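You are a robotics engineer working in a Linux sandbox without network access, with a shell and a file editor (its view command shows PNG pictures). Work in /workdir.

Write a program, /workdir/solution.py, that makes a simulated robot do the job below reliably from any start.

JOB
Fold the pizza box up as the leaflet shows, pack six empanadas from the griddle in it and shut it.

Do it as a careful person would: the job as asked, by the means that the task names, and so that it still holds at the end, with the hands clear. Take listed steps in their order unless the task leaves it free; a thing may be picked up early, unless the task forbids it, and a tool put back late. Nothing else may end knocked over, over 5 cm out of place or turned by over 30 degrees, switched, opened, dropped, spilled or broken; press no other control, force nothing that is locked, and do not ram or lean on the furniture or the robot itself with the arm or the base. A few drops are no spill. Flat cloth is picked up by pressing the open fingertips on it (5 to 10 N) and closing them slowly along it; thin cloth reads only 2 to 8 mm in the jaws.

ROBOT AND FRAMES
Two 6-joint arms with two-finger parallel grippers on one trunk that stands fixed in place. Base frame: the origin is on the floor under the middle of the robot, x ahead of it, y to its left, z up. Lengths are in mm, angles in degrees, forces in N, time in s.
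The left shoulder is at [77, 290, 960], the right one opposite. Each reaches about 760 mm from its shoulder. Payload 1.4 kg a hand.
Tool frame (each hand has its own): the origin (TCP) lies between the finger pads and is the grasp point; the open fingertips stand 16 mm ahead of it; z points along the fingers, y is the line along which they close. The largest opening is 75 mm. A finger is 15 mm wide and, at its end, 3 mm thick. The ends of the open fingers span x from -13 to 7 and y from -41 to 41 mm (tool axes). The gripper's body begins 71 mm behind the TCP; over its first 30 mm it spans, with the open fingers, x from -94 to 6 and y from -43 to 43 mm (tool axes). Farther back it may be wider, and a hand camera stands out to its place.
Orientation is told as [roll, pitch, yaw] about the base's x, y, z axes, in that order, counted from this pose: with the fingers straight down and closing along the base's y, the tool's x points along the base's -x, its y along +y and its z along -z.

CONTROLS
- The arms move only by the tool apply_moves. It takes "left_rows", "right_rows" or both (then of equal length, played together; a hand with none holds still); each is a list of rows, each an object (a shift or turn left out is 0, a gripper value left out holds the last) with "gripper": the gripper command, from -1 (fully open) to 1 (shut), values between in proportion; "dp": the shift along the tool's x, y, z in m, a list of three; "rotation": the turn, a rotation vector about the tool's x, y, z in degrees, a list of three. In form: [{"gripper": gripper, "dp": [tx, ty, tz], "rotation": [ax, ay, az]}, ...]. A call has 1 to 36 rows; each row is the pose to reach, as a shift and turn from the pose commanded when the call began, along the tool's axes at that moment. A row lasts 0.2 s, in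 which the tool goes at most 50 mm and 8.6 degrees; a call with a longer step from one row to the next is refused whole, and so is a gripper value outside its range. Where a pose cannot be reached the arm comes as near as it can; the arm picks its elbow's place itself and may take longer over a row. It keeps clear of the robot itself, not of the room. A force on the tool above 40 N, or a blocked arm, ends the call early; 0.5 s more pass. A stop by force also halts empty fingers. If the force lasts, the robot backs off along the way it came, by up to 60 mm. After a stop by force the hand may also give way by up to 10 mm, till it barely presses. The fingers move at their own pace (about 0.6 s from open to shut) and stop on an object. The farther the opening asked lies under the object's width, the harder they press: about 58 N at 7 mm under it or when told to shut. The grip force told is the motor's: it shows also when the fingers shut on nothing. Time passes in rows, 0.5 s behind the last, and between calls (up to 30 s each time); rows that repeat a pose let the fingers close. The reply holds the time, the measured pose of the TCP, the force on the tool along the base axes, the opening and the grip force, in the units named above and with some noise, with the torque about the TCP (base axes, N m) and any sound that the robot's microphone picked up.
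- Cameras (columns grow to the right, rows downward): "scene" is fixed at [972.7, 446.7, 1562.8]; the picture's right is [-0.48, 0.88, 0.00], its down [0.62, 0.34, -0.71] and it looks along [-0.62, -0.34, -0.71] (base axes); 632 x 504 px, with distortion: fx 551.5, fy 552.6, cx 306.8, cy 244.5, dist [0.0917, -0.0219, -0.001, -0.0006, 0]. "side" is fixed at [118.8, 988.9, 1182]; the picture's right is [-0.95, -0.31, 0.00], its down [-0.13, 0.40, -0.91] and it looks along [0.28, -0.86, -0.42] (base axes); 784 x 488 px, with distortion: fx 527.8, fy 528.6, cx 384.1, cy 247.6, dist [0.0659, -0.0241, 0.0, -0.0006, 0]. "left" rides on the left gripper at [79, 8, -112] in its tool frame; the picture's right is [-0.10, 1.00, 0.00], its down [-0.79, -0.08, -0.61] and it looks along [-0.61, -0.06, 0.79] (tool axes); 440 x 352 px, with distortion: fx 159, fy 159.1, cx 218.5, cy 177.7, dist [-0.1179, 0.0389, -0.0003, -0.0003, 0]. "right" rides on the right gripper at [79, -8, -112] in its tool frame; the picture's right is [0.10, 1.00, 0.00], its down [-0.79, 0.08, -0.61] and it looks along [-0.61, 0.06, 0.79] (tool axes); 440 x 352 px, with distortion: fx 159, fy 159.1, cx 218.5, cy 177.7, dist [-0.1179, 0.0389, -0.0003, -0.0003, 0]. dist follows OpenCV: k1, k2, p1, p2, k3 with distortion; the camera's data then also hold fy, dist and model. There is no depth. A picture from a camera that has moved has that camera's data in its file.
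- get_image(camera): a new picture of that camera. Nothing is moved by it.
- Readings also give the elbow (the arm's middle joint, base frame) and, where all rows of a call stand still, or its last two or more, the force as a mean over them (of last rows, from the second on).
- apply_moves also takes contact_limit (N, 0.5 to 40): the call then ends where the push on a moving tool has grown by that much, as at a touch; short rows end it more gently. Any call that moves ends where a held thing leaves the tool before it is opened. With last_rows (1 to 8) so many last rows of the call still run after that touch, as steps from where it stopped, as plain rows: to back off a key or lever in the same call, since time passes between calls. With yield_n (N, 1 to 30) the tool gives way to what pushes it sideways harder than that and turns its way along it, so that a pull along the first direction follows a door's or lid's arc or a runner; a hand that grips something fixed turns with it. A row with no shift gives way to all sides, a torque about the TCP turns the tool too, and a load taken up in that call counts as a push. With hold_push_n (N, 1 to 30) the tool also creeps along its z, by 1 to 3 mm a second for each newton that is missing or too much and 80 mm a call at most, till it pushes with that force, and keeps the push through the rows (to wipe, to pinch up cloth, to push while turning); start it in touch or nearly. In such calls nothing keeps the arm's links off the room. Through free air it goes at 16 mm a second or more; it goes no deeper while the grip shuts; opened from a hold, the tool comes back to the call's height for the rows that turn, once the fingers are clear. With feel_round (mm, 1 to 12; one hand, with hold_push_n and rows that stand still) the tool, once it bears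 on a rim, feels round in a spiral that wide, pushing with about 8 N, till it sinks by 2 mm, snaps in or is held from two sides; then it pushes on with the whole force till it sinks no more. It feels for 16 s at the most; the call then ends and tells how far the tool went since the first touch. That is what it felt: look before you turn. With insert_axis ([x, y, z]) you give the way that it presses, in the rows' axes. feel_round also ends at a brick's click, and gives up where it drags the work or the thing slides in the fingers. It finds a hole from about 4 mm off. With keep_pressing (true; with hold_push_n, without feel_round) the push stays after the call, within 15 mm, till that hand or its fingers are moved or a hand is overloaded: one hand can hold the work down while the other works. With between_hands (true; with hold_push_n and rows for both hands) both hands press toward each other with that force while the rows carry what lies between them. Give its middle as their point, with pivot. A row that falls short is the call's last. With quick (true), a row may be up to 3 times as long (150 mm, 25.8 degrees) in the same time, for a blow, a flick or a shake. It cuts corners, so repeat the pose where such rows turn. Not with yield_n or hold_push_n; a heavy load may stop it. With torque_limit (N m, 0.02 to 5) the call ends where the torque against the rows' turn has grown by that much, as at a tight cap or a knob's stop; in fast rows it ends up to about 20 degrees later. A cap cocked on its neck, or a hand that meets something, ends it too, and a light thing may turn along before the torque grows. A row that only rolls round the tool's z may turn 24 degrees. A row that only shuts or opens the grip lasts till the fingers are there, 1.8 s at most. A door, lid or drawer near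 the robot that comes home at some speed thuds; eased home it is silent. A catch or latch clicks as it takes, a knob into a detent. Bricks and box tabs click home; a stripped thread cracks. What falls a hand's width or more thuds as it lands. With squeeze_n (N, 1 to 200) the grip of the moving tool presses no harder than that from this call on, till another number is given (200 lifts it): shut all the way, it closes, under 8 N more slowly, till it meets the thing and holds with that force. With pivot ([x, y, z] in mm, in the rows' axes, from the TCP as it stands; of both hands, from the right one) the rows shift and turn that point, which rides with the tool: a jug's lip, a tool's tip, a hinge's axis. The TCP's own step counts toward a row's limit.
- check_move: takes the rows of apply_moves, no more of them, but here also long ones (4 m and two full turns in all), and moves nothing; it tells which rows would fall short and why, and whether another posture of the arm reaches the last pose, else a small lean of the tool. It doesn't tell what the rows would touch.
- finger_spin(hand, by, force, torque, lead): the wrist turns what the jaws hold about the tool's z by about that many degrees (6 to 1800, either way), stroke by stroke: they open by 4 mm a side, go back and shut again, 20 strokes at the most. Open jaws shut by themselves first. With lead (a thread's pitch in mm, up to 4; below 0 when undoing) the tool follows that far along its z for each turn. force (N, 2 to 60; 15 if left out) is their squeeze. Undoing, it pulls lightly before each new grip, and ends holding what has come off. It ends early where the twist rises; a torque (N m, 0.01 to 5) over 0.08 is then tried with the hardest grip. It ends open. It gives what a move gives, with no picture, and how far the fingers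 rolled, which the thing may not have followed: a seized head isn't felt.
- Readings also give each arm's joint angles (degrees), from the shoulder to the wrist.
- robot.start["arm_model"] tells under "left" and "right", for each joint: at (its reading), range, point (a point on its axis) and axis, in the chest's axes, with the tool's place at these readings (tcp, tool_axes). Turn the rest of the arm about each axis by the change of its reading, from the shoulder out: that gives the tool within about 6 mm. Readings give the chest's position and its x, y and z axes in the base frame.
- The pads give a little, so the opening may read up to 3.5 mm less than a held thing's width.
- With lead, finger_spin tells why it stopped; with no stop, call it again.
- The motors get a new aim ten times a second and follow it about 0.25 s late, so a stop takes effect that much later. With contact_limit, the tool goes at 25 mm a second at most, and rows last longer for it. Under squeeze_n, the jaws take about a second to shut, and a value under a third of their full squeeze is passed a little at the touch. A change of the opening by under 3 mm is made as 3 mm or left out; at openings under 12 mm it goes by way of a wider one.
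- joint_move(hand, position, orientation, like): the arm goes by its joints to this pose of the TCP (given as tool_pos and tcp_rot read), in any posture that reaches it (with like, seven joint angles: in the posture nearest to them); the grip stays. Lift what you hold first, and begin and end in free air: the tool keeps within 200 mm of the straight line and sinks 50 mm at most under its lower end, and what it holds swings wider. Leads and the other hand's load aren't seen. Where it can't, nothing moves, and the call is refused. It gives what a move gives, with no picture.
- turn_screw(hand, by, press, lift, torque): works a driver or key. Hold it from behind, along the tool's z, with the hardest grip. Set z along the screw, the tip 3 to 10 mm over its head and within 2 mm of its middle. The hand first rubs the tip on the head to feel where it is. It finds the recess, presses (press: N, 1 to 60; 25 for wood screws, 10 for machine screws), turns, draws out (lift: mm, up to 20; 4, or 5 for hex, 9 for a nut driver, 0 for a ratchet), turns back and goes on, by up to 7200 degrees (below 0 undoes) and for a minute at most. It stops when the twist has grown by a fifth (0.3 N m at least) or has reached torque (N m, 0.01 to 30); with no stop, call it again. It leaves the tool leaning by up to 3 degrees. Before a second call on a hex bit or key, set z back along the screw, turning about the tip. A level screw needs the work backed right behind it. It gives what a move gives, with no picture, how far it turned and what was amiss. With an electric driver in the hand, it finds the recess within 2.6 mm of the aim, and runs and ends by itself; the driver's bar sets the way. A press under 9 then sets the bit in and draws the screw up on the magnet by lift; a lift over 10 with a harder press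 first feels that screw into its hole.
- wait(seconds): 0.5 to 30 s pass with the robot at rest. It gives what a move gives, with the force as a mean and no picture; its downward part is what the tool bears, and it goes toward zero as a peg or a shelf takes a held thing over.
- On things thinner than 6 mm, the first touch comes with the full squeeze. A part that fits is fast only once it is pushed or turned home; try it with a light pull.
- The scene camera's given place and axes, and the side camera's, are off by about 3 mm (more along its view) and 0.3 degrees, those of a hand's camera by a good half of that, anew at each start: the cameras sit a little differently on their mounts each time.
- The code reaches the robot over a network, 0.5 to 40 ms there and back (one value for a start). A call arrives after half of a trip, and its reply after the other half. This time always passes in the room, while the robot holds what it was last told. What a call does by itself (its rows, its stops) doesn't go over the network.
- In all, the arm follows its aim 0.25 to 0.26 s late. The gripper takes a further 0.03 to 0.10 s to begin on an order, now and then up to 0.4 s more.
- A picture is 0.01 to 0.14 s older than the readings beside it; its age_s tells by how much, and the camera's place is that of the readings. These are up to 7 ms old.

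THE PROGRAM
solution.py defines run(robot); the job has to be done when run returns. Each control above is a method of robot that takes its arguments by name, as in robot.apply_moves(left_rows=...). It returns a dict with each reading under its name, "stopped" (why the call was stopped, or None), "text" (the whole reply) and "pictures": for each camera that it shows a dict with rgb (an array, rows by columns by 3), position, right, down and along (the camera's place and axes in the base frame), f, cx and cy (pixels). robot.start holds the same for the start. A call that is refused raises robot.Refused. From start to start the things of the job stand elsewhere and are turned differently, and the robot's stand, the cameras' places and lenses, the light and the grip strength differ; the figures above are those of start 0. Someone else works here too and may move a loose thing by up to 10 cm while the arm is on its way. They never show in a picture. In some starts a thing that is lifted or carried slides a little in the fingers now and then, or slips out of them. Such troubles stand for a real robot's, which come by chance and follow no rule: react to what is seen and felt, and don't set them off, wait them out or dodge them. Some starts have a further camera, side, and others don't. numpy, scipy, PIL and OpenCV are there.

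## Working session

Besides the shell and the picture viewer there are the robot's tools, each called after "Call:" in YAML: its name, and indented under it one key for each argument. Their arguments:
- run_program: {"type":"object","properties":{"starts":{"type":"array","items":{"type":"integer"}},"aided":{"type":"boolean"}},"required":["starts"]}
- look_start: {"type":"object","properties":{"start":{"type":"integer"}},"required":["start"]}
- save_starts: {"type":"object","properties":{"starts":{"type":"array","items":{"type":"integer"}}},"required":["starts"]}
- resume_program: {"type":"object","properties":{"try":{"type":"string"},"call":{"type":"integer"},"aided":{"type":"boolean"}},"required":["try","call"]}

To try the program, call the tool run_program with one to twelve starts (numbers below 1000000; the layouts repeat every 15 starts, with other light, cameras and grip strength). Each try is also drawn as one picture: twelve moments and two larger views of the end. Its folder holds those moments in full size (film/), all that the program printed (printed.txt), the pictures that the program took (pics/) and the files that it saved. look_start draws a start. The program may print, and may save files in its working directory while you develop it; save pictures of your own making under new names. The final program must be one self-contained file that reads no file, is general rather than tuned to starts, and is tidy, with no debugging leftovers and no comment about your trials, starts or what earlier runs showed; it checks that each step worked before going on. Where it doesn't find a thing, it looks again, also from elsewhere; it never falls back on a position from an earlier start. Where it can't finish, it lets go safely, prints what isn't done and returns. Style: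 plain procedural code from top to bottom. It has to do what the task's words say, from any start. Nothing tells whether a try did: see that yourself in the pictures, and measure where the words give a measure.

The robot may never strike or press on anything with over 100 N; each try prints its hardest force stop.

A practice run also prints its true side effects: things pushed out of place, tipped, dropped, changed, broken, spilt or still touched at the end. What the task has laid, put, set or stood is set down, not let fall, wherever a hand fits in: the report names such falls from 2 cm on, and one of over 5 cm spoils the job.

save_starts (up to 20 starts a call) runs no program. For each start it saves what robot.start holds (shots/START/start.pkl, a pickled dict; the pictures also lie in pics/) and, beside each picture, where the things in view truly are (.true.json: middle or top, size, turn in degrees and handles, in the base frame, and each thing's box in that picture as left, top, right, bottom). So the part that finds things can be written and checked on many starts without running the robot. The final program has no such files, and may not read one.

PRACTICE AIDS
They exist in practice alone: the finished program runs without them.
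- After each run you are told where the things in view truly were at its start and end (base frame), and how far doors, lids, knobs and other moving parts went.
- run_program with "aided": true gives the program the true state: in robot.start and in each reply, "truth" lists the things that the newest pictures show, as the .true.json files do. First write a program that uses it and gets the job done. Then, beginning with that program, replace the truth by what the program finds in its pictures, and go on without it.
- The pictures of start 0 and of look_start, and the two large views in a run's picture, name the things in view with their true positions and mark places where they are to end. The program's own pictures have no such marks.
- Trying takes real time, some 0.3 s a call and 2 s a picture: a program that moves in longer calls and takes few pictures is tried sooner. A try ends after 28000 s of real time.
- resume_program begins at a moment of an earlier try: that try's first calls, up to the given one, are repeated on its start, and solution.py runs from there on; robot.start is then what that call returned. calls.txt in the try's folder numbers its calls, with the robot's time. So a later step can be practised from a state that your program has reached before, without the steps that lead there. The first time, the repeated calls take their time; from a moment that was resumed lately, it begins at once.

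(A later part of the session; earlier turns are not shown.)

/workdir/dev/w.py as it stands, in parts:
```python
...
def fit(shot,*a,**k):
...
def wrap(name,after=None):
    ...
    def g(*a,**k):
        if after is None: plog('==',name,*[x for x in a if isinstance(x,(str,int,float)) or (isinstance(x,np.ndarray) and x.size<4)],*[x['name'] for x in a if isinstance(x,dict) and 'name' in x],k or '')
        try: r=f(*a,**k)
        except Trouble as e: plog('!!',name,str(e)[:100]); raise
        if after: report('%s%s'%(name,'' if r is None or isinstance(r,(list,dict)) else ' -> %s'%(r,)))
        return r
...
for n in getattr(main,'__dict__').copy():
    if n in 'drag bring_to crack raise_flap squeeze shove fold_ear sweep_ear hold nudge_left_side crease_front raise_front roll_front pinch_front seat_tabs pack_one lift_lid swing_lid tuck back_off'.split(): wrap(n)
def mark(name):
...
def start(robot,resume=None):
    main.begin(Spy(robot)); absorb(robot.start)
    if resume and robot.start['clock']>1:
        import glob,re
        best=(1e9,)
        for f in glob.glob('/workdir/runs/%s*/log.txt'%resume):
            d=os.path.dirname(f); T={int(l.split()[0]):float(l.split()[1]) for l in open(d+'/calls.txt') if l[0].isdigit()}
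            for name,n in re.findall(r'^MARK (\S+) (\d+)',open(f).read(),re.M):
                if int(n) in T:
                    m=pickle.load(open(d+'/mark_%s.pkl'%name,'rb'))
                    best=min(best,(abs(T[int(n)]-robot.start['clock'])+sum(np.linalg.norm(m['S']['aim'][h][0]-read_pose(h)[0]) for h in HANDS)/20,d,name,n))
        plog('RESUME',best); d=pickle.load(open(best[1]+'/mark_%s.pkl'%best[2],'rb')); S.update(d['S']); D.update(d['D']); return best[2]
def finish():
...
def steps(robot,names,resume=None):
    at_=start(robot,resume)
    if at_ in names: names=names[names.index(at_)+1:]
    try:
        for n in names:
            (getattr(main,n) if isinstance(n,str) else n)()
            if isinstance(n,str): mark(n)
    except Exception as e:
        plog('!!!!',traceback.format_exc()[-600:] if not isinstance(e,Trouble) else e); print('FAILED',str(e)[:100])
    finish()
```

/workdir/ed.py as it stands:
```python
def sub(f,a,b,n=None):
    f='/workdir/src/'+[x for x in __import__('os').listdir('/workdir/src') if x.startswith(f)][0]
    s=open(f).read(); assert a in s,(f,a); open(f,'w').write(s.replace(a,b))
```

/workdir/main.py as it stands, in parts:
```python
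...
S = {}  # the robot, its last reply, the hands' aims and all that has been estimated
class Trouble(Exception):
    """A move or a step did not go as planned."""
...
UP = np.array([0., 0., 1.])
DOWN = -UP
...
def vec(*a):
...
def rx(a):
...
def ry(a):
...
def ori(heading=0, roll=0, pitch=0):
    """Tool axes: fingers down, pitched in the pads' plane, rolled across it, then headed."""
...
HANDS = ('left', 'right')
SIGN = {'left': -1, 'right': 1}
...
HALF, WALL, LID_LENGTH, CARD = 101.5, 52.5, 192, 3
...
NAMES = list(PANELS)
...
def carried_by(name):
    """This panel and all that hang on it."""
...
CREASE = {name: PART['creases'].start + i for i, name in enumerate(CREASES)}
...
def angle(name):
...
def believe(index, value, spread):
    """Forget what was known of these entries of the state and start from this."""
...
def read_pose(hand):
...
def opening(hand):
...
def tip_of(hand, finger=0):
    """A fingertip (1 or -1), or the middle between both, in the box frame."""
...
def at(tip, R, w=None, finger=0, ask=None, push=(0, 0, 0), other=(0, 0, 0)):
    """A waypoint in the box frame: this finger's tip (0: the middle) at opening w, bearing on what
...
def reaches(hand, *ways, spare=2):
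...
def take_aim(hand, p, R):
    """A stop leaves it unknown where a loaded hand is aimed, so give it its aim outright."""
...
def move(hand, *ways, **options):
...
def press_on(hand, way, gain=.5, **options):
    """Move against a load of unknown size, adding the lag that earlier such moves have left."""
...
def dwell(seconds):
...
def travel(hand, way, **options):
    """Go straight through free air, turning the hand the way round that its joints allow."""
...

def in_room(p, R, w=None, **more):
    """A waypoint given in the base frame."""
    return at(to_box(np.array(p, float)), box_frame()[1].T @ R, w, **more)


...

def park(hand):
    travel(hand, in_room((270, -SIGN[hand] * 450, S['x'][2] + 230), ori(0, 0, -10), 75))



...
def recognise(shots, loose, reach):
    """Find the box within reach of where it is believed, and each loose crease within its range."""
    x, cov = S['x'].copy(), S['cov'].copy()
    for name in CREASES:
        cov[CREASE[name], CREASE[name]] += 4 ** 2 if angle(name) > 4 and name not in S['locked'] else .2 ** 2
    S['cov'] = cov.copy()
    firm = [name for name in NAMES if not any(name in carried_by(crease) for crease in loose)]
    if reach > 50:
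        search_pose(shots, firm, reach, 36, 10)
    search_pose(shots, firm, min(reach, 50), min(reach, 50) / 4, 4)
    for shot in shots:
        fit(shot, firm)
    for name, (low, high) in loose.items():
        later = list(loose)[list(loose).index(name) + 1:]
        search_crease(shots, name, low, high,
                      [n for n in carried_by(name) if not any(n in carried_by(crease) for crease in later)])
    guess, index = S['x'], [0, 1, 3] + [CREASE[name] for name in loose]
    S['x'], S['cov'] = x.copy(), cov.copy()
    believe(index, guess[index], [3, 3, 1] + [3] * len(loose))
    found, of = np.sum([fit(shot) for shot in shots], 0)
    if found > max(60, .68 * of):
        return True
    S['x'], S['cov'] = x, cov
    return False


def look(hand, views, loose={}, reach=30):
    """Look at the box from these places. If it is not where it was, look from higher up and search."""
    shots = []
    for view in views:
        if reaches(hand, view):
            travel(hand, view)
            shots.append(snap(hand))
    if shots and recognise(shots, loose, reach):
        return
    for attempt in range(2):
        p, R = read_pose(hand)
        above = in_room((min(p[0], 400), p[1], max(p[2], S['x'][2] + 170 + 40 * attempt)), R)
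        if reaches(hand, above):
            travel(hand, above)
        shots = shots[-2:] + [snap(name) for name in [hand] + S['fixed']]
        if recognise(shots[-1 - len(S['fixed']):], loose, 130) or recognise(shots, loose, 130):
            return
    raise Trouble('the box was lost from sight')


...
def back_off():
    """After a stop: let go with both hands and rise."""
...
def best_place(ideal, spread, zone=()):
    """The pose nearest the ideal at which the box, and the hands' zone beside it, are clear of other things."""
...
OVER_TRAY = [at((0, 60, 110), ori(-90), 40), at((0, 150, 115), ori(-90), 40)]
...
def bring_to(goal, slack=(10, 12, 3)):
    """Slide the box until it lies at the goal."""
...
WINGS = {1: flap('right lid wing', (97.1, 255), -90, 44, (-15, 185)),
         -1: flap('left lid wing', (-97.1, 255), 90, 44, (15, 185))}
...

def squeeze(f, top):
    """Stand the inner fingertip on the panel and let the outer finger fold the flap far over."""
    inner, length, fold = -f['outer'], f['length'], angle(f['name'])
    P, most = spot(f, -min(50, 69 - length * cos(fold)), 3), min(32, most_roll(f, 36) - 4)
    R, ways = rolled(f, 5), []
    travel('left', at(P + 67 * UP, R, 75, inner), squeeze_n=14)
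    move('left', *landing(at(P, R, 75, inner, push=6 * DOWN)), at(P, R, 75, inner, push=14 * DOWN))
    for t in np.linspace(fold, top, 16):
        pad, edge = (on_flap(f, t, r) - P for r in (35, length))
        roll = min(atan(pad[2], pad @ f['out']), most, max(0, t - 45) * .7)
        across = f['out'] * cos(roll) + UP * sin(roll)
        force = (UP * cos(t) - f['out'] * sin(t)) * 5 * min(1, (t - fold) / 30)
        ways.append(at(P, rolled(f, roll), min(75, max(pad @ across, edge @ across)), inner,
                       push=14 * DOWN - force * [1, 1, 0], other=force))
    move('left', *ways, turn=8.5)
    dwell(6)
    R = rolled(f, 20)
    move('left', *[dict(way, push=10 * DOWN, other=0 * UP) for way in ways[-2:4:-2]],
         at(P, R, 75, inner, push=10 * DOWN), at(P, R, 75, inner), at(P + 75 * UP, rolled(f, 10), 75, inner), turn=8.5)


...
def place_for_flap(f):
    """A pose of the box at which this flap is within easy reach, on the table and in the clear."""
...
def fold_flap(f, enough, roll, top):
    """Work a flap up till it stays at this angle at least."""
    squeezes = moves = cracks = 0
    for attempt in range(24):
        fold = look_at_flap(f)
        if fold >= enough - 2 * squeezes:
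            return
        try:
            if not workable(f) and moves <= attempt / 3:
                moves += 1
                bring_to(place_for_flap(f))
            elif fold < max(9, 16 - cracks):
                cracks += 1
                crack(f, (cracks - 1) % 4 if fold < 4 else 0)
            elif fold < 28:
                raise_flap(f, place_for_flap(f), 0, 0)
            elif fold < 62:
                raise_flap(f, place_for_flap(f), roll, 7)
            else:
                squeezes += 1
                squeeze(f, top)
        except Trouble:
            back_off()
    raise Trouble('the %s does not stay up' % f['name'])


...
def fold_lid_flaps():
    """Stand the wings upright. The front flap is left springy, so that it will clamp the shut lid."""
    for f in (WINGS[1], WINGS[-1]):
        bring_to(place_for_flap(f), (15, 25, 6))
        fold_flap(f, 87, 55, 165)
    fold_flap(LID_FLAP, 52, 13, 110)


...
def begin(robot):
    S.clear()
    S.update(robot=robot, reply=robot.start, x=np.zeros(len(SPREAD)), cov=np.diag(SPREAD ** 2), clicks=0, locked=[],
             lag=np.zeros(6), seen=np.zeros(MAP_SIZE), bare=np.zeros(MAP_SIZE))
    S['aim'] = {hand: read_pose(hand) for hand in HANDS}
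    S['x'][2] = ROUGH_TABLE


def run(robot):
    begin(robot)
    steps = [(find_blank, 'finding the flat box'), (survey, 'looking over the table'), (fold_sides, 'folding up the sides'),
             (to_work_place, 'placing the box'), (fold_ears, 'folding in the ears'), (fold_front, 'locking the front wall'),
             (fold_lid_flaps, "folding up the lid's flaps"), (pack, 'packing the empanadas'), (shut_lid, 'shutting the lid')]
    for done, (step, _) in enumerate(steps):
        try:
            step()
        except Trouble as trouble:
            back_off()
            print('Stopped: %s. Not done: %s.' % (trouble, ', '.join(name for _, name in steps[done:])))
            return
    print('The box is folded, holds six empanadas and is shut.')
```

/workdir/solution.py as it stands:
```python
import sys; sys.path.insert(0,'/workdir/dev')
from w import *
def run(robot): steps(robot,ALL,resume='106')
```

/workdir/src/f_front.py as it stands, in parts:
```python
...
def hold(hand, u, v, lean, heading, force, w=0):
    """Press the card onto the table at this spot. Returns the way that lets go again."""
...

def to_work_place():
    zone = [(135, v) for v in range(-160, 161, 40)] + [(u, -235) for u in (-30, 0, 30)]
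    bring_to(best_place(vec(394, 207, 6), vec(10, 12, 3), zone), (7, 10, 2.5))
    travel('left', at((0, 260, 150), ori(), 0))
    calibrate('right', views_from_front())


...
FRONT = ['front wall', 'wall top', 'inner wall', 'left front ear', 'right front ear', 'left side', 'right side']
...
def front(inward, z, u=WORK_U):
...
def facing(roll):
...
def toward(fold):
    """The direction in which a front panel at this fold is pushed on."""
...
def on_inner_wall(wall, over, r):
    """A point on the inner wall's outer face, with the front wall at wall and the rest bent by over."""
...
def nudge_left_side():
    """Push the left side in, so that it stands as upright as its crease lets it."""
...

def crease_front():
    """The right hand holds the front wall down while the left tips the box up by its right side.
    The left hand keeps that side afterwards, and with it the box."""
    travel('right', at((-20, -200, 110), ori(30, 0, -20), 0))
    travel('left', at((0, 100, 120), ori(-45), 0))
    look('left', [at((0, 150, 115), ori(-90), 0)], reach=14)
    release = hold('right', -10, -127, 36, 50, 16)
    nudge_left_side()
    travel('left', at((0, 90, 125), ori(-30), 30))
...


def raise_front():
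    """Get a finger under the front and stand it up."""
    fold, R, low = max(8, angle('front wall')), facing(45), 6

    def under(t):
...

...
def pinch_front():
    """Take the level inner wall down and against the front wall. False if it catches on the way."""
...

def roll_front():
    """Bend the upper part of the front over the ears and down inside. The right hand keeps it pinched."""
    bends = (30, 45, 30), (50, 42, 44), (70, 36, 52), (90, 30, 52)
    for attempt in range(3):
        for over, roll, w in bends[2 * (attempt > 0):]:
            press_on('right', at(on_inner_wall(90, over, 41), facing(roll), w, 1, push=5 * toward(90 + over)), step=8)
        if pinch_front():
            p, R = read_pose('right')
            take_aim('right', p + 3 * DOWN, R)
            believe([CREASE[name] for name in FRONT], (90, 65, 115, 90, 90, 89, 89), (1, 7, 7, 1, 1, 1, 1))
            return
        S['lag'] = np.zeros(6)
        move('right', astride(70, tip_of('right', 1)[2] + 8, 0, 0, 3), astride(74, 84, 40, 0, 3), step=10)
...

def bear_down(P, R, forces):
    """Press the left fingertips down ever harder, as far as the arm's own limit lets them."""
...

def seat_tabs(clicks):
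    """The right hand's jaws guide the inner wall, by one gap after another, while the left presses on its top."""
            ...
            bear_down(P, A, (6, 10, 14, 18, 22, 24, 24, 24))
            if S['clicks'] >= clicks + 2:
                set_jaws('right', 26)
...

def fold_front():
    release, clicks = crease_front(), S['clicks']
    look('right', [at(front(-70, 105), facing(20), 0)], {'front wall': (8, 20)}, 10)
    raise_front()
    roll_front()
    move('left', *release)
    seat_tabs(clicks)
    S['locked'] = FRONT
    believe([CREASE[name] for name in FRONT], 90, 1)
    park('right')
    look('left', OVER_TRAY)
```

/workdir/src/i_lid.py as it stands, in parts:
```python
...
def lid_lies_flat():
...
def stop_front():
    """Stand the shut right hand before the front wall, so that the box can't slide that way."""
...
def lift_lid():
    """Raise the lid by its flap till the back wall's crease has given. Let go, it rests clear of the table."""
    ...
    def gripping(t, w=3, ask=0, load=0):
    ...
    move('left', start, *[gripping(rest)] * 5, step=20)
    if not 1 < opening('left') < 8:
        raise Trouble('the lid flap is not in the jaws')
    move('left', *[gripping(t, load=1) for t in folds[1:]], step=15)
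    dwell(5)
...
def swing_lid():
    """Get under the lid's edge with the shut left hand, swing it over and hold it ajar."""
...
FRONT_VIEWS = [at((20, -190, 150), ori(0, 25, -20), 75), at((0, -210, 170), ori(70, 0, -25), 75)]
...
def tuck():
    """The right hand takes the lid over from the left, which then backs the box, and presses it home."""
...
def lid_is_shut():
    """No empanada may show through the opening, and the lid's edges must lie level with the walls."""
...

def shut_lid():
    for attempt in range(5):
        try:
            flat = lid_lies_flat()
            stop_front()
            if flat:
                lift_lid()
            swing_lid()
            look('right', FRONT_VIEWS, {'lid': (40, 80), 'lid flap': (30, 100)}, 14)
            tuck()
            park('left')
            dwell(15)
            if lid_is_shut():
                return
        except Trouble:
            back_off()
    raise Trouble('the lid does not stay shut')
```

```bash
cd /workdir; cp -r src /tmp/src_111; python3 - <<'E'
from ed import sub
# recognise / look
sub('d_','''    firm = [name for name in NAMES if not any(name in carried_by(crease) for crease in loose)]
''','''    panels = [name for name in NAMES if name not in S['unsure']]
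    firm = [name for name in panels if not any(name in carried_by(crease) for crease in loose)]
''')
sub('d_','''    found, of = np.sum([fit(shot) for shot in shots], 0)
    if found > max(60, .68 * of):''','''    found, of = np.sum([fit(shot, panels) for shot in shots], 0)
    if found > (max(90, .54 * of) if reach > 50 else max(45, .68 * of)):''')
sub('d_','''        if reaches(hand, above):
            travel(hand, above)
''','''        travel_if_free(hand, above)
''')
sub('c_','''def in_room(p, R''','''def travel_if_free(hand, way):
    """Go there as far as reach and the other arm allow."""
    try:
        if reaches(hand, way):
            travel(hand, way)
    except Trouble:
        take_aim(hand, *read_pose(hand))


def in_room(p, R''')
sub('c_','''def park(hand):
    travel(hand, in_room((270, -SIGN[hand] * 450, S['x'][2] + 230), ori(0, 0, -10), 75))''','''def parked(hand):
    return in_room((270, -SIGN[hand] * 450, S['x'][2] + 230), ori(0, 0, -10), 75)


def park(hand):
    travel(hand, parked(hand))


def in_jaws(hand):
    """Whether the shut jaws hold card."""
    return 1 < opening(hand) < 8''')
sub('e_','''    if not 1 < opening('left') < 8:
        raise Trouble('the side wall''','''    if not in_jaws('left'):
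        raise Trouble('the side wall''')
sub('e_','''        if fold >= enough - 2 * squeezes:''','''        if fold >= enough - 1.5 * squeezes:''')
sub('e_','''                squeezes += 1
                squeeze(f, top)
''','''                squeeze(f, top)
                squeezes += 1
''')
sub('g_','''    for f in (WINGS[1], WINGS[-1]):
        bring_to(place_for_flap(f), (15, 25, 6))
        fold_flap(f, 87, 55, 165)''','''    for f, enough in ((WINGS[1], 91.5), (WINGS[-1], 88.5)):
        bring_to(place_for_flap(f), (15, 25, 6))
        fold_flap(f, enough, 55, 165)''')
# front
sub('f_','''def to_work_place():
    zone = [(135, v) for v in range(-160, 161, 40)] + [(u, -235) for u in (-30, 0, 30)]
    bring_to(best_place(vec(394, 207, 6), vec(10, 12, 3), zone), (7, 10, 2.5))
''','''def work_place():
    zone = [(135, v) for v in range(-160, 161, 40)] + [(u, -235) for u in (-30, 0, 30)]
    return best_place(vec(394, 207, 6), vec(10, 12, 3), zone)


def to_work_place():
    bring_to(work_place(), (7, 10, 2.5))
''')
s=open('src/f_front.py').read()
a=s.index('def crease_front():'); b=s.index('def raise_front():')
s=s[:a]+'''SIDE_GRIP, ACROSS_SIDE = vec(HALF, 72, 20), ry(-1) @ ori(-90)


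def grip_side():
    travel('left', at((0, 90, 125), ori(-30), 30))
    travel('left', at(SIDE_GRIP + 75 * UP, ACROSS_SIDE, 50), squeeze_n=25)
    move('left', at(SIDE_GRIP, ACROSS_SIDE, 50), *[at(SIDE_GRIP, ACROSS_SIDE, 3, ask=0)] * 5)
    if not in_jaws('left'):
        raise Trouble('the side wall is not in the jaws')


def crease_front():
    """The right hand holds the front wall down while the left tips the box up by its right side."""
    release = hold('right', -10, -127, 36, 50, 16)
    nudge_left_side()
    grip_side()
    hinge = vec(0, -HALF, 1.5)
    ways = [at(hinge + rx(t) @ (SIDE_GRIP - hinge), ry(-t / 6) @ rx(.8 * t) @ ACROSS_SIDE, 3, ask=0, push=min(3, t / 4) * UP)
            for t in np.linspace(0, 30, 9)]
    move('left', *ways, carry_on=lambda: in_jaws('left'))
    dwell(4)
    ways = [dict(way, push=0 * UP) for way in ways]
    move('left', *ways[:2:-1], carry_on=lambda: in_jaws('left'))
    move('right', *release, step=20)
    move('left', *ways[2::-1], carry_on=lambda: in_jaws('left'))


def pin_box():
    """Press the gripped side down, so that the box stays put. Returns the way that lets go again."""
    P, R = SIDE_GRIP, ACROSS_SIDE
    move('left', at(P, R, 3, ask=0, push=10 * DOWN), at(P, ry(-3) @ R, 3, ask=0, push=20 * DOWN), squeeze_n=200)
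    if not in_jaws('left'):
        raise Trouble('the side wall slipped from the jaws')
    return [at(P, R, 3, ask=0), *[at(P, R, 40)] * 3, at(P + 90 * UP, R, 40)]


'''+s[b:]
a=s.index('def roll_front():'); b=s.index('def bear_down(')
s=s[:a]+'''def roll_front():
    """Bend the upper part of the front over the ears and down inside. The right hand keeps it pinched."""
    for over, roll, w in ((30, 45, 35), (50, 42, 53), (70, 36, 60), (90, 30, 60)):
        press_on('right', at(on_inner_wall(90, over, 41), facing(roll), w, 1, push=5 * toward(90 + over)), step=8)
    if tip_of('right', 1)[2] > 70 or not pinch_front():
        raise Trouble('the inner wall did not go down')
    p, R = read_pose('right')
    take_aim('right', p + 3 * DOWN, R)
    believe([CREASE[name] for name in FRONT], (90, 65, 115, 90, 90, 89, 89), (1, 7, 7, 1, 1, 1, 1))


'''+s[b:]
a=s.index('def fold_front():')
s=s[:a]+'''def fold_front():
    """Crease the front wall, stand it up, roll its upper part over the ears and press the tabs home."""
    bent = angle('front wall') > 30
    S['unsure'] = carried_by('front wall') if bent else []
    travel('right', at((-20, -200, 110 + 30 * bent), ori(30, 0, -20), 0))
    travel('left', at((0, 100, 120), ori(-45), 0))
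    look('left', [at((0, 150, 115), ori(-90), 0)], reach=14)
    bring_to(work_place(), (20, 25, 7))
    if angle('front wall') < 6:
        crease_front()
    else:
        grip_side()
    release = pin_box()
    if not bent:
        look('right', [at(front(-70, 105), facing(20), 0)], {'front wall': (0, 25)}, 10)
        if angle('front wall') < 6:
            raise Trouble('the front wall lies flat')
    raise_front()
    roll_front()
    S['unsure'] = []
    move('left', *release)
    seat_tabs()
    S['locked'] = FRONT
    believe([CREASE[name] for name in FRONT], 90, 1)
    park('right')
'''
open('src/f_front.py','w').write(s)
sub('f_','''    fold, R, low = max(8, angle('front wall')), facing(45), 6
''','''    fold, R, low = np.clip(angle('front wall'), 8, 20), facing(45), 6
    believe(CREASE['front wall'], 50, 10)
''')
sub('f_','def seat_tabs(clicks):','def seat_tabs():')
sub('f_',"if S['clicks'] >= clicks + 2:","if S['clicks'] >= 2:")
sub('f_',"""    bent = angle('front wall') > 30
""","""    bent = angle('front wall') > 30
    S['clicks'] *= bent
""")
sub('g_','''    for f, enough''','''    look('left', OVER_TRAY)
    for f, enough''')
# lid
sub('i_','''    if not 1 < opening('left') < 8:
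        raise Trouble('the lid flap is not in the jaws')
    move('left', *[gripping(t, load=1) for t in folds[1:]], step=15)''','''    if not in_jaws('left'):
        raise Trouble('the lid flap is not in the jaws')
    move('left', *[gripping(t, load=1) for t in folds[1:]], step=15, carry_on=lambda: in_jaws('left'))''')
s=open('src/i_lid.py').read()
a=s.index('def shut_lid():')
s=s[:a]+'''def shut_lid():
    if S['unsure']:
        look('right', FRONT_VIEWS, reach=45)
    S['unsure'] = []
    try:
        flat = lid_lies_flat()
        stop_front()
        if flat:
            lift_lid()
        swing_lid()
        look('right', FRONT_VIEWS, {'lid': (30, 80), 'lid flap': (30, 110)}, 14)
        if angle('lid') < 48:
            raise Trouble('the lid is caught on a side wall')
        tuck()
        park('left')
        dwell(15)
        if not lid_is_shut():
            raise Trouble('the lid does not stay shut')
    except Trouble:
        S['unsure'] = carried_by('back wall')
        raise
'''
open('src/i_lid.py','w').write(s)
sub('z_','locked=[],','locked=[], unsure=[],')
sub('z_','''def run(robot):''','''def persist(step):
    """Where a step goes wrong, take the hands away and go on with it from what is seen then."""
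    for _ in range(3):
        try:
            return step()
        except Trouble:
            back_off()
            for hand in HANDS * 2:
                travel_if_free(hand, parked(hand))
    step()


def run(robot):''')
sub('z_','''            step()
        except Trouble as''','''            persist(step)
        except Trouble as''')
E
python3 - <<'E'
import re
s=open('/workdir/dev/w.py').read()
s=s.replace("(getattr(main,n) if isinstance(n,str) else n)()","main.persist(getattr(main,n)) if isinstance(n,str) else n()")
s=s.replace("'drag bring_to","'fold_front shut_lid grip_side drag bring_to")
s=s.replace("S.update(d['S']); D.update","S.update(d['S']); S.setdefault('unsure',[]); D.update")
open('/workdir/dev/w.py','w').write(s)
s=open('/workdir/dry').read()
s=s.replace("S.update(d['S'])","S.update(d['S']); S.setdefault('unsure',[])")
open('/workdir/dry','w').write(s)
s=open('/workdir/dev/dry_more.py').read()
s+='''
def lc(e,view):
    travel('right',view); return e
main.look_closely=lc
after('swing_lid',lambda: seta('lid',58))
'''
open('/workdir/dev/dry_more.py','w').write(s)
E
./build; ./dry 111_start1 to_work_place fold_ears fold_front fold_lid_flaps pack shut_lid 2>&1 | cut -c1-170
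```

```text
fold_ears calls 39, 96 s, pictures 8 box [396. 206.   5.]
fold_front calls 83, 185 s, pictures 11 box [396. 206.   5.]
fold_lid_flaps calls 182, 420 s, pictures 45 box [384.  75.   4.]
[   1.  242. -224.    5.] [-45. -48.] 62.0 (np.float64(2.0), 15)
[   1.  242. -301.    5.] [-45.   2.] 62 (np.float64(2.0), 15)
[   1.  345. -224.    5.] [-45.  52.] 62.0 (np.float64(2.0), -30)
[   1.  345. -301.    5.] [ 45. -48.] 62 (np.float64(2.0), -30)
[   1.  447. -224.    5.] [45.  2.] 62.0 (np.float64(2.0), -30)
[   1.  447. -301.    5.] [45. 52.] 62 (np.float64(2.0), -30)
pack calls 265, 562 s, pictures 54 box [387.  58.   3.]
shut_lid calls 298, 663 s, pictures 57 box [387.  58.   3.]
fold_ears:1168/fold_ear:1142/sweep_ear:1125 gap 24 [array([  73., -130.,   43.]), array([ -76., -188.,   24.])]
fold_ears:1168/fold_ear:1142/sweep_ear:1127 gap 23 [array([  76., -139.,   44.]), array([ -76., -188.,   24.])]
fold_ears:1170/fold_ear:1142/sweep_ear:1124 shelf 8 [array([399., 261., 757.]), array([256.,  53., 780.])]
fold_front:1335/crease_front:1222/nudge_left_side:1204 gap 22 [array([-97.,  57.,  52.]), array([ -21., -126.,   25.])]
```

Call:
run_program:
  starts: [2,12,3,5,6,8,4,24,28,15,16,22]
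  aided: true

```text
start 2: the program ran to its end; ended at 1237 s after 685 calls; force stops 1, the hardest at 40 N; side effects: none; picture: runs/112_start2/film.png
truly, at the start (base frame, mm): pizza box middle [396.0, 88.0, 741.0], turned 26.0 degrees; empanada middle [447.0, -205.0, 757.0], turned 10.0 degrees; pizza box inside top [395.0, 90.0, 743.0], turned 26.0 degrees; empanada middle [454.0, -283.0, 757.0], turned 3.0 degrees; empanada middle [242.0, -224.0, 757.0], turned 9.0 degrees; empanada middle [345.0, -214.0, 757.0], turned 2.0 degrees; empanada middle [351.0, -292.0, 757.0], turned 11.0 degrees; empanada middle [249.0, -301.0, 757.0], turned 0.0 degrees; pizza box left side middle [282.0, 31.0, 741.0], turned to 0.0 degrees (shut 90.0, open 0.0); griddle middle [348.0, -255.0, 745.0], turned -85.0 degrees; pizza box left front ear middle [339.0, -83.0, 741.0], turned to -0.0 degrees (shut 90.0, open 0.0); pizza box left back ear middle [226.0, 145.0, 741.0], turned to 0.0 degrees (shut 90.0, open 0.0); pizza box front wall middle [453.0, -26.0, 741.0], turned to -0.0 degrees (shut 90.0, open 0.0); pizza box wall top middle [465.0, -52.0, 741.0], turned to -0.0 degrees (shut 90.0, open 0.0); pizza box back wall middle [339.0, 202.0, 741.0], turned to -0.0 degrees (shut 90.0, open 0.0); pizza box inner wall middle [478.0, -77.0, 741.0], turned to 0.0 degrees (shut 90.0, open 0.0)
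truly, at the end (base frame, mm): pizza box middle [390.0, 55.0, 741.0], turned 3.0 degrees; empanada middle [352.0, 4.0, 756.0], turned 0.0 degrees; pizza box inside top [390.0, 57.0, 743.0], turned 3.0 degrees; empanada middle [344.0, 54.0, 756.0], turned 1.0 degrees; empanada middle [344.0, 106.0, 756.0], turned 4.0 degrees; empanada middle [441.0, 11.0, 756.0], turned 3.0 degrees; empanada middle [437.0, 60.0, 756.0], turned 3.0 degrees; empanada middle [434.0, 112.0, 756.0], turned 4.0 degrees; pizza box wall top middle [395.0, -43.0, 793.0], turned to 79.6 degrees (shut 90.0, open 0.0); pizza box front wall middle [395.0, -46.0, 767.0], turned to 89.5 degrees (shut 90.0, open 0.0); pizza box inner wall middle [394.0, -39.0, 769.0], turned to 99.5 degrees (shut 90.0, open 0.0); pizza box lid flap middle [394.0, -35.0, 765.0], turned to 87.9 degrees (shut 90.0, open 0.0); griddle middle [348.0, -255.0, 745.0], turned -85.0 degrees; pizza box right front ear middle [467.0, -39.0, 767.0], turned to 89.6 degrees (shut 90.0, open 0.0); pizza box lid middle [389.0, 61.0, 789.0], turned to 92.3 degrees (shut 90.0, open 0.0); pizza box left lid wing middle [293.0, 53.0, 769.0], turned to 91.4 degrees (shut 90.0, open 0.0)
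truly, parts that move: pizza box left side turns from 90 (shut) to 0 (open) degrees: 0 at the start, 0 to 135.5 on the way, 88.7 at the end; pizza box left front ear turns from 90 (shut) to 0 (open) degrees: -0 at the start, -1.6 to 155.3 on the way, 89.6 at the end; pizza box left back ear turns from 90 (shut) to 0 (open) degrees: 0 at the start, -1.7 to 167.3 on the way, 91 at the end; pizza box front wall turns from 90 (shut) to 0 (open) degrees: -0 at the start, -0.1 to 90.7 on the way, 89.5 at the end; pizza box wall top turns from 90 (shut) to 0 (open) degrees: -0 at the start, -0 to 79.8 on the way, 79.6 at the end; pizza box back wall turns from 90 (shut) to 0 (open) degrees: -0 at the start, -2.9 to 90.5 on the way, 89.7 at the end; pizza box inner wall turns from 90 (shut) to 0 (open) degrees: 0 at the start, 0 to 123 on the way, 99.5 at the end; pizza box right side turns from 90 (shut) to 0 (open) degrees: 0 at the start, 0 to 135.5 on the way, 89.4 at the end

start 12: the program ran to its end; ended at 1295 s after 702 calls; force stops 0; side effects: none; picture: runs/112_start12/film.png
truly, at the start (base frame, mm): pizza box middle [374.0, 173.0, 741.0], turned -11.0 degrees; empanada middle [382.0, -110.0, 757.0], turned -2.0 degrees; pizza box inside top [375.0, 175.0, 743.0], turned -11.0 degrees; empanada middle [279.0, -112.0, 757.0], turned 5.0 degrees; empanada middle [486.0, -187.0, 757.0], turned -1.0 degrees; empanada middle [485.0, -109.0, 757.0], turned 6.0 degrees; empanada middle [280.0, -190.0, 757.0], turned -4.0 degrees; empanada middle [383.0, -188.0, 757.0], turned 7.0 degrees; pizza box left front ear middle [225.0, 72.0, 741.0], turned to -0.0 degrees (shut 90.0, open 0.0); pizza box front wall middle [350.0, 48.0,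 741.0], turned to -0.0 degrees (shut 90.0, open 0.0); pizza box wall top middle [345.0, 20.0, 741.0], turned to -0.0 degrees (shut 90.0, open 0.0); pizza box inner wall middle [339.0, -8.0, 741.0], turned to 0.0 degrees (shut 90.0, open 0.0); pizza box left side middle [249.0, 197.0, 741.0], turned to 0.0 degrees (shut 90.0, open 0.0); griddle middle [382.0, -151.0, 745.0], turned -89.0 degrees; pizza box right front ear middle [475.0, 24.0, 741.0], turned to -0.0 degrees (shut 90.0, open 0.0); pizza box right side middle [499.0, 149.0, 741.0], turned to 0.0 degrees (shut 90.0, open 0.0)
truly, at the end (base frame, mm): pizza box middle [393.0, 57.0, 741.0], turned 3.0 degrees; empanada middle [354.0, 5.0, 756.0], turned 4.0 degrees; pizza box inside top [392.0, 59.0, 743.0], turned 3.0 degrees; empanada middle [347.0, 54.0, 756.0], turned 4.0 degrees; empanada middle [345.0, 105.0, 756.0], turned 3.0 degrees; empanada middle [441.0, 10.0, 756.0], turned 5.0 degrees; empanada middle [438.0, 61.0, 756.0], turned 4.0 degrees; empanada middle [434.0, 112.0, 756.0], turned 2.0 degrees; pizza box wall top middle [398.0, -41.0, 793.0], turned to 81.8 degrees (shut 90.0, open 0.0); griddle middle [382.0, -151.0, 745.0], turned -89.0 degrees; pizza box front wall middle [398.0, -45.0, 767.0], turned to 89.5 degrees (shut 90.0, open 0.0); pizza box inner wall middle [397.0, -38.0, 768.0], turned to 97.3 degrees (shut 90.0, open 0.0); pizza box lid flap middle [397.0, -33.0, 765.0], turned to 86.1 degrees (shut 90.0, open 0.0); pizza box right front ear middle [470.0, -38.0, 767.0], turned to 89.6 degrees (shut 90.0, open 0.0); pizza box lid middle [392.0, 64.0, 789.0], turned to 93.8 degrees (shut 90.0, open 0.0); pizza box left side middle [291.0, 52.0, 767.0], turned to 89.6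 degrees (shut 90.0, open 0.0)
truly, parts that move: pizza box left front ear turns from 90 (shut) to 0 (open) degrees: -0 at the start, -2.5 to 153.9 on the way, 89.6 at the end; pizza box front wall turns from 90 (shut) to 0 (open) degrees: -0 at the start, -0 to 90.6 on the way, 89.5 at the end; pizza box wall top turns from 90 (shut) to 0 (open) degrees: -0 at the start, -0 to 81.9 on the way, 81.8 at the end; pizza box inner wall turns from 90 (shut) to 0 (open) degrees: 0 at the start, 0 to 115 on the way, 97.3 at the end; pizza box left side turns from 90 (shut) to 0 (open) degrees: 0 at the start, 0 to 136.2 on the way, 89.6 at the end; pizza box right front ear turns from 90 (shut) to 0 (open) degrees: -0 at the start, -1.4 to 153.7 on the way, 89.6 at the end; pizza box right side turns from 90 (shut) to 0 (open) degrees: 0 at the start, 0 to 135.4 on the way, 89.5 at the end; pizza box back wall turns from 90 (shut) to 0 (open) degrees: -0 at the start, -2.9 to 90.6 on the way, 88.2 at the end

start 3: the program ran to its end; ended at 1322 s after 716 calls; force stops 2, the hardest at 40 N; side effects: none; picture: runs/112_start3/film.png
truly, at the start (base frame, mm): pizza box middle [389.0, 212.0, 741.0], turned -5.0 degrees; empanada middle [567.0, -209.0, 757.0], turned -8.0 degrees; pizza box inside top [389.0, 213.0, 743.0], turned -5.0 degrees; empanada middle [574.0, -132.0, 757.0], turned -1.0 degrees; empanada middle [369.0, -112.0, 757.0], turned -2.0 degrees; empanada middle [472.0, -122.0, 757.0], turned -9.0 degrees; empanada middle [464.0, -199.0, 757.0], turned 0.0 degrees; empanada middle [362.0, -189.0, 757.0], turned -11.0 degrees; griddle middle [468.0, -162.0, 745.0], turned -96.0 degrees; pizza box left front ear middle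 [251.0, 97.0, 741.0], turned to -0.0 degrees (shut 90.0, open 0.0); pizza box wall top middle [374.0, 56.0, 741.0], turned to -0.0 degrees (shut 90.0, open 0.0); pizza box front wall middle [377.0, 85.0, 741.0], turned to -0.0 degrees (shut 90.0, open 0.0); sponge middle [310.0, -540.0, 836.0], turned 0.0 degrees; pizza box inner wall middle [372.0, 28.0, 741.0], turned to 0.0 degrees (shut 90.0, open 0.0); pizza box left side middle [262.0, 224.0, 741.0], turned to 0.0 degrees (shut 90.0, open 0.0); pizza box right front ear middle [504.0, 73.0, 741.0], turned to -0.0 degrees (shut 90.0, open 0.0)
truly, at the end (base frame, mm): pizza box middle [391.0, 53.0, 741.0], turned 3.0 degrees; empanada middle [352.0, 1.0, 756.0], turned 5.0 degrees; pizza box inside top [391.0, 54.0, 743.0], turned 3.0 degrees; empanada middle [346.0, 50.0, 756.0], turned 4.0 degrees; empanada middle [344.0, 103.0, 756.0], turned 4.0 degrees; empanada middle [437.0, 5.0, 756.0], turned 4.0 degrees; empanada middle [433.0, 56.0, 756.0], turned 5.0 degrees; empanada middle [436.0, 108.0, 756.0], turned 4.0 degrees; pizza box wall top middle [396.0, -46.0, 793.0], turned to 84.1 degrees (shut 90.0, open 0.0); pizza box front wall middle [396.0, -49.0, 767.0], turned to 89.5 degrees (shut 90.0, open 0.0); griddle middle [468.0, -162.0, 745.0], turned -96.0 degrees; pizza box inner wall middle [395.0, -42.0, 768.0], turned to 95.1 degrees (shut 90.0, open 0.0); pizza box lid flap middle [395.0, -38.0, 765.0], turned to 86.6 degrees (shut 90.0, open 0.0); pizza box left front ear middle [323.0, -49.0, 767.0], turned to 89.6 degrees (shut 90.0, open 0.0); pizza box right front ear middle [468.0, -42.0, 767.0], turned to 89.6 degrees (shut 90.0, open 0.0); pizza box lid middle [391.0, 59.0, 789.0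], turned to 93.3 degrees (shut 90.0, open 0.0)
truly, parts that move: pizza box left front ear turns from 90 (shut) to 0 (open) degrees: -0 at the start, -2.1 to 154 on the way, 89.6 at the end; pizza box wall top turns from 90 (shut) to 0 (open) degrees: -0 at the start, -0 to 84.2 on the way, 84.1 at the end; pizza box front wall turns from 90 (shut) to 0 (open) degrees: -0 at the start, -0 to 90.6 on the way, 89.5 at the end; pizza box inner wall turns from 90 (shut) to 0 (open) degrees: 0 at the start, 0 to 118.2 on the way, 95.1 at the end; pizza box left side turns from 90 (shut) to 0 (open) degrees: 0 at the start, 0 to 135.7 on the way, 88.9 at the end; pizza box right front ear turns from 90 (shut) to 0 (open) degrees: -0 at the start, -2.4 to 153.1 on the way, 89.6 at the end; pizza box right side turns from 90 (shut) to 0 (open) degrees: 0 at the start, 0 to 136.1 on the way, 89.5 at the end; pizza box back wall turns from 90 (shut) to 0 (open) degrees: -0 at the start, -2.9 to 90.5 on the way, 88.6 at the end

start 5: the program ran to its end; ended at 1321 s after 726 calls; force stops 1, the hardest at 40 N; side effects: wj empanada1 broken; picture: runs/112_start5/film.png
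truly, at the start (base frame, mm): pizza box middle [398.0, 165.0, 741.0], turned -4.0 degrees; empanada middle [352.0, -120.0, 757.0], turned 154.0 degrees; pizza box inside top [398.0, 167.0, 743.0], turned -4.0 degrees; empanada middle [507.0, -276.0, 757.0], turned 160.0 degrees; empanada middle [446.0, -163.0, 757.0], turned 162.0 degrees; empanada middle [539.0, -205.0, 757.0], turned 151.0 degrees; empanada middle [413.0, -234.0, 757.0], turned 153.0 degrees; empanada middle [320.0, -191.0, 757.0], turned 161.0 degrees; pizza box left front ear middle [261.0, 48.0, 741.0], turned to -0.0 degrees (shut 90.0, open 0.0); pizza box front wall middle [388.0, 38.0, 741.0], turned to -0.0 degrees (shut 90.0, open 0.0); pizza box left side middle [271.0, 175.0, 741.0], turned to 0.0 degrees (shut 90.0, open 0.0); pizza box wall top middle [385.0, 9.0, 741.0], turned to -0.0 degrees (shut 90.0, open 0.0); pizza box inner wall middle [383.0, -19.0, 741.0], turned to -0.0 degrees (shut 90.0, open 0.0); griddle middle [430.0, -197.0, 745.0], turned 66.0 degrees; pizza box right front ear middle [514.0, 28.0, 741.0], turned to -0.0 degrees (shut 90.0, open 0.0); pizza box left back ear middle [281.0, 301.0, 741.0], turned to 0.0 degrees (shut 90.0, open 0.0)
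truly, at the end (base frame, mm): pizza box middle [389.0, 52.0, 741.0], turned 4.0 degrees; empanada middle [351.0, -2.0, 756.0], turned -176.0 degrees; pizza box inside top [389.0, 54.0, 743.0], turned 4.0 degrees; empanada middle [342.0, 47.0, 756.0], turned -179.0 degrees; empanada middle [343.0, 102.0, 756.0], turned -178.0 degrees; empanada middle [437.0, 6.0, 756.0], turned -176.0 degrees; empanada middle [434.0, 57.0, 756.0], turned -178.0 degrees; empanada middle [433.0, 106.0, 756.0], turned -178.0 degrees; pizza box wall top middle [395.0, -46.0, 793.0], turned to 82.3 degrees (shut 90.0, open 0.0); griddle middle [430.0, -198.0, 745.0], turned 66.0 degrees; pizza box front wall middle [396.0, -49.0, 767.0], turned to 89.5 degrees (shut 90.0, open 0.0); pizza box inner wall middle [395.0, -42.0, 768.0], turned to 96.8 degrees (shut 90.0, open 0.0); pizza box lid flap middle [395.0, -38.0, 765.0], turned to 85.5 degrees (shut 90.0, open 0.0); pizza box right front ear middle [468.0, -41.0, 767.0], turned to 89.6 degrees (shut 90.0, open 0.0); pizza box lid middle [389.0, 59.0, 789.0], turned to 94.3 degrees (shut 90.0, open 0.0); pizza box left side middle [288.0, 46.0, 767.0], turned to 89.6 degrees (shut 90.0, open 0.0)
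truly, parts that move: pizza box left front ear turns from 90 (shut) to 0 (open) degrees: -0 at the start, -3.8 to 154.5 on the way, 89.6 at the end; pizza box front wall turns from 90 (shut) to 0 (open) degrees: -0 at the start, -0 to 90.5 on the way, 89.5 at the end; pizza box left side turns from 90 (shut) to 0 (open) degrees: 0 at the start, 0 to 136.4 on the way, 89.6 at the end; pizza box wall top turns from 90 (shut) to 0 (open) degrees: -0 at the start, -0 to 82.5 on the way, 82.3 at the end; pizza box inner wall turns from 90 (shut) to 0 (open) degrees: -0 at the start, -0 to 115 on the way, 96.8 at the end; pizza box right front ear turns from 90 (shut) to 0 (open) degrees: -0 at the start, -1.6 to 153.5 on the way, 89.6 at the end; pizza box left back ear turns from 90 (shut) to 0 (open) degrees: 0 at the start, -3.8 to 166.8 on the way, 89.4 at the end; pizza box right side turns from 90 (shut) to 0 (open) degrees: 0 at the start, 0 to 135.5 on the way, 89.6 at the end

start 6: the program ran to its end; ended at 1374 s after 749 calls; force stops 0; side effects: wj empanada5 broken; picture: runs/112_start6/film.png
truly, at the start (base frame, mm): pizza box middle [408.0, 156.0, 741.0], turned 8.0 degrees; empanada middle [358.0, -203.0, 757.0], turned -6.0 degrees; pizza box inside top [408.0, 158.0, 743.0], turned 8.0 degrees; empanada middle [460.0, -205.0, 757.0], turned 5.0 degrees; empanada middle [359.0, -125.0, 757.0], turned 3.0 degrees; empanada middle [563.0, -207.0, 757.0], turned -3.0 degrees; empanada middle [462.0, -127.0, 757.0], turned -4.0 degrees; empanada middle [565.0, -129.0, 757.0], turned 4.0 degrees; pizza box left side middle [283.0, 138.0, 741.0], turned to 0.0 degrees (shut 90.0, open 0.0); pizza box left front ear middle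 [301.0, 12.0, 741.0], turned to -0.0 degrees (shut 90.0, open 0.0); pizza box front wall middle [427.0, 30.0, 741.0], turned to -0.0 degrees (shut 90.0, open 0.0); pizza box wall top middle [431.0, 2.0, 741.0], turned to -0.0 degrees (shut 90.0, open 0.0); pizza box inner wall middle [435.0, -27.0, 741.0], turned to 0.0 degrees (shut 90.0, open 0.0); pizza box left back ear middle [265.0, 263.0, 741.0], turned to 0.0 degrees (shut 90.0, open 0.0); pizza box back wall middle [390.0, 282.0, 741.0], turned to -0.0 degrees (shut 90.0, open 0.0); griddle middle [461.0, -168.0, 745.0], turned -91.0 degrees
truly, at the end (base frame, mm): pizza box middle [390.0, 53.0, 741.0], turned 3.0 degrees; empanada middle [348.0, 0.0, 756.0], turned 5.0 degrees; pizza box inside top [390.0, 54.0, 743.0], turned 3.0 degrees; empanada middle [347.0, 48.0, 756.0], turned 7.0 degrees; empanada middle [345.0, 103.0, 756.0], turned 4.0 degrees; empanada middle [437.0, 8.0, 756.0], turned 4.0 degrees; empanada middle [433.0, 56.0, 756.0], turned 6.0 degrees; empanada middle [434.0, 109.0, 756.0], turned 3.0 degrees; pizza box wall top middle [396.0, -46.0, 793.0], turned to 84.9 degrees (shut 90.0, open 0.0); griddle middle [462.0, -169.0, 745.0], turned -91.0 degrees; pizza box front wall middle [396.0, -49.0, 767.0], turned to 89.5 degrees (shut 90.0, open 0.0); pizza box inner wall middle [396.0, -42.0, 768.0], turned to 94.3 degrees (shut 90.0, open 0.0); pizza box lid flap middle [395.0, -38.0, 765.0], turned to 87.5 degrees (shut 90.0, open 0.0); pizza box right front ear middle [468.0, -41.0, 767.0], turned to 89.6 degrees (shut 90.0, open 0.0); pizza box lid middle [390.0, 58.0, 789.0], turned to 92.6 degrees (shut 90.0, open 0.0); pizza box left lid wing middle [294.0, 50.0, 769.0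], turned to 92.9 degrees (shut 90.0, open 0.0)
truly, parts that move: pizza box left side turns from 90 (shut) to 0 (open) degrees: 0 at the start, 0 to 136.9 on the way, 88.9 at the end; pizza box left front ear turns from 90 (shut) to 0 (open) degrees: -0 at the start, -3.6 to 156.7 on the way, 89.6 at the end; pizza box front wall turns from 90 (shut) to 0 (open) degrees: -0 at the start, -0 to 90.5 on the way, 89.5 at the end; pizza box wall top turns from 90 (shut) to 0 (open) degrees: -0 at the start, -0 to 85 on the way, 84.9 at the end; pizza box inner wall turns from 90 (shut) to 0 (open) degrees: 0 at the start, 0 to 116.3 on the way, 94.3 at the end; pizza box left back ear turns from 90 (shut) to 0 (open) degrees: 0 at the start, -3.7 to 167.4 on the way, 89.7 at the end; pizza box back wall turns from 90 (shut) to 0 (open) degrees: -0 at the start, -2.9 to 90.5 on the way, 89.4 at the end; pizza box right side turns from 90 (shut) to 0 (open) degrees: 0 at the start, 0 to 135.8 on the way, 89.9 at the end

start 8: the program ran to its end; ended at 1227 s after 687 calls; force stops 0; side effects: wj empanada3 broken; picture: runs/112_start8/film.png
truly, at the start (base frame, mm): pizza box middle [334.0, 128.0, 741.0], turned 19.0 degrees; empanada middle [449.0, -220.0, 757.0], turned 8.0 degrees; pizza box inside top [334.0, 129.0, 743.0], turned 19.0 degrees; empanada middle [550.0, -139.0, 757.0], turned 7.0 degrees; empanada middle [552.0, -217.0, 757.0], turned 0.0 degrees; empanada middle [344.0, -145.0, 757.0], turned 6.0 degrees; empanada middle [447.0, -142.0, 757.0], turned -1.0 degrees; empanada middle [346.0, -223.0, 757.0], turned -3.0 degrees; pizza box front wall middle [375.0, 7.0, 741.0], turned to -0.0 degrees (shut 90.0,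 open 0.0); pizza box left side middle [214.0, 87.0, 741.0], turned to 0.0 degrees (shut 90.0, open 0.0); pizza box wall top middle [384.0, -20.0, 741.0], turned to -0.0 degrees (shut 90.0, open 0.0); pizza box left front ear middle [255.0, -34.0, 741.0], turned to -0.0 degrees (shut 90.0, open 0.0); pizza box inner wall middle [393.0, -47.0, 741.0], turned to 0.0 degrees (shut 90.0, open 0.0); pizza box right side middle [455.0, 168.0, 741.0], turned to 0.0 degrees (shut 90.0, open 0.0); pizza box right front ear middle [495.0, 48.0, 741.0], turned to -0.0 degrees (shut 90.0, open 0.0); pizza box back wall middle [293.0, 248.0, 741.0], turned to -0.0 degrees (shut 90.0, open 0.0)
truly, at the end (base frame, mm): pizza box middle [388.0, 56.0, 741.0], turned 3.0 degrees; empanada middle [346.0, 1.0, 756.0], turned 6.0 degrees; pizza box inside top [387.0, 57.0, 743.0], turned 3.0 degrees; empanada middle [345.0, 51.0, 756.0], turned 6.0 degrees; empanada middle [341.0, 104.0, 756.0], turned 5.0 degrees; empanada middle [436.0, 10.0, 756.0], turned 6.0 degrees; empanada middle [432.0, 59.0, 756.0], turned 7.0 degrees; empanada middle [427.0, 112.0, 756.0], turned 7.0 degrees; pizza box wall top middle [393.0, -43.0, 792.0], turned to 90.7 degrees (shut 90.0, open 0.0); griddle middle [448.0, -183.0, 745.0], turned -88.0 degrees; pizza box front wall middle [394.0, -46.0, 767.0], turned to 89.4 degrees (shut 90.0, open 0.0); pizza box inner wall middle [393.0, -39.0, 767.0], turned to 88.5 degrees (shut 90.0, open 0.0); pizza box lid flap middle [393.0, -35.0, 765.0], turned to 87.9 degrees (shut 90.0, open 0.0); pizza box right front ear middle [466.0, -38.0, 767.0], turned to 89.6 degrees (shut 90.0, open 0.0); pizza box lid middle [387.0, 61.0, 789.0], turned to 92.3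 degrees (shut 90.0, open 0.0); pizza box left lid wing middle [291.0, 52.0, 769.0], turned to 91.8 degrees (shut 90.0, open 0.0)
truly, parts that move: pizza box front wall turns from 90 (shut) to 0 (open) degrees: -0 at the start, -0 to 90.5 on the way, 89.4 at the end; pizza box left side turns from 90 (shut) to 0 (open) degrees: 0 at the start, 0 to 136.5 on the way, 89.4 at the end; pizza box wall top turns from 90 (shut) to 0 (open) degrees: -0 at the start, -0.1 to 90.8 on the way, 90.7 at the end; pizza box left front ear turns from 90 (shut) to 0 (open) degrees: -0 at the start, -2.7 to 154.9 on the way, 89.6 at the end; pizza box inner wall turns from 90 (shut) to 0 (open) degrees: 0 at the start, 0 to 112 on the way, 88.5 at the end; pizza box right side turns from 90 (shut) to 0 (open) degrees: 0 at the start, 0 to 135.9 on the way, 89.7 at the end; pizza box right front ear turns from 90 (shut) to 0 (open) degrees: -0 at the start, -2.1 to 152.9 on the way, 89.6 at the end; pizza box back wall turns from 90 (shut) to 0 (open) degrees: -0 at the start, -3 to 90.6 on the way, 89.7 at the end

start 4: the program ran to its end; ended at 66 s after 77 calls; force stops 0; side effects: none; picture: runs/112_start4/film.png
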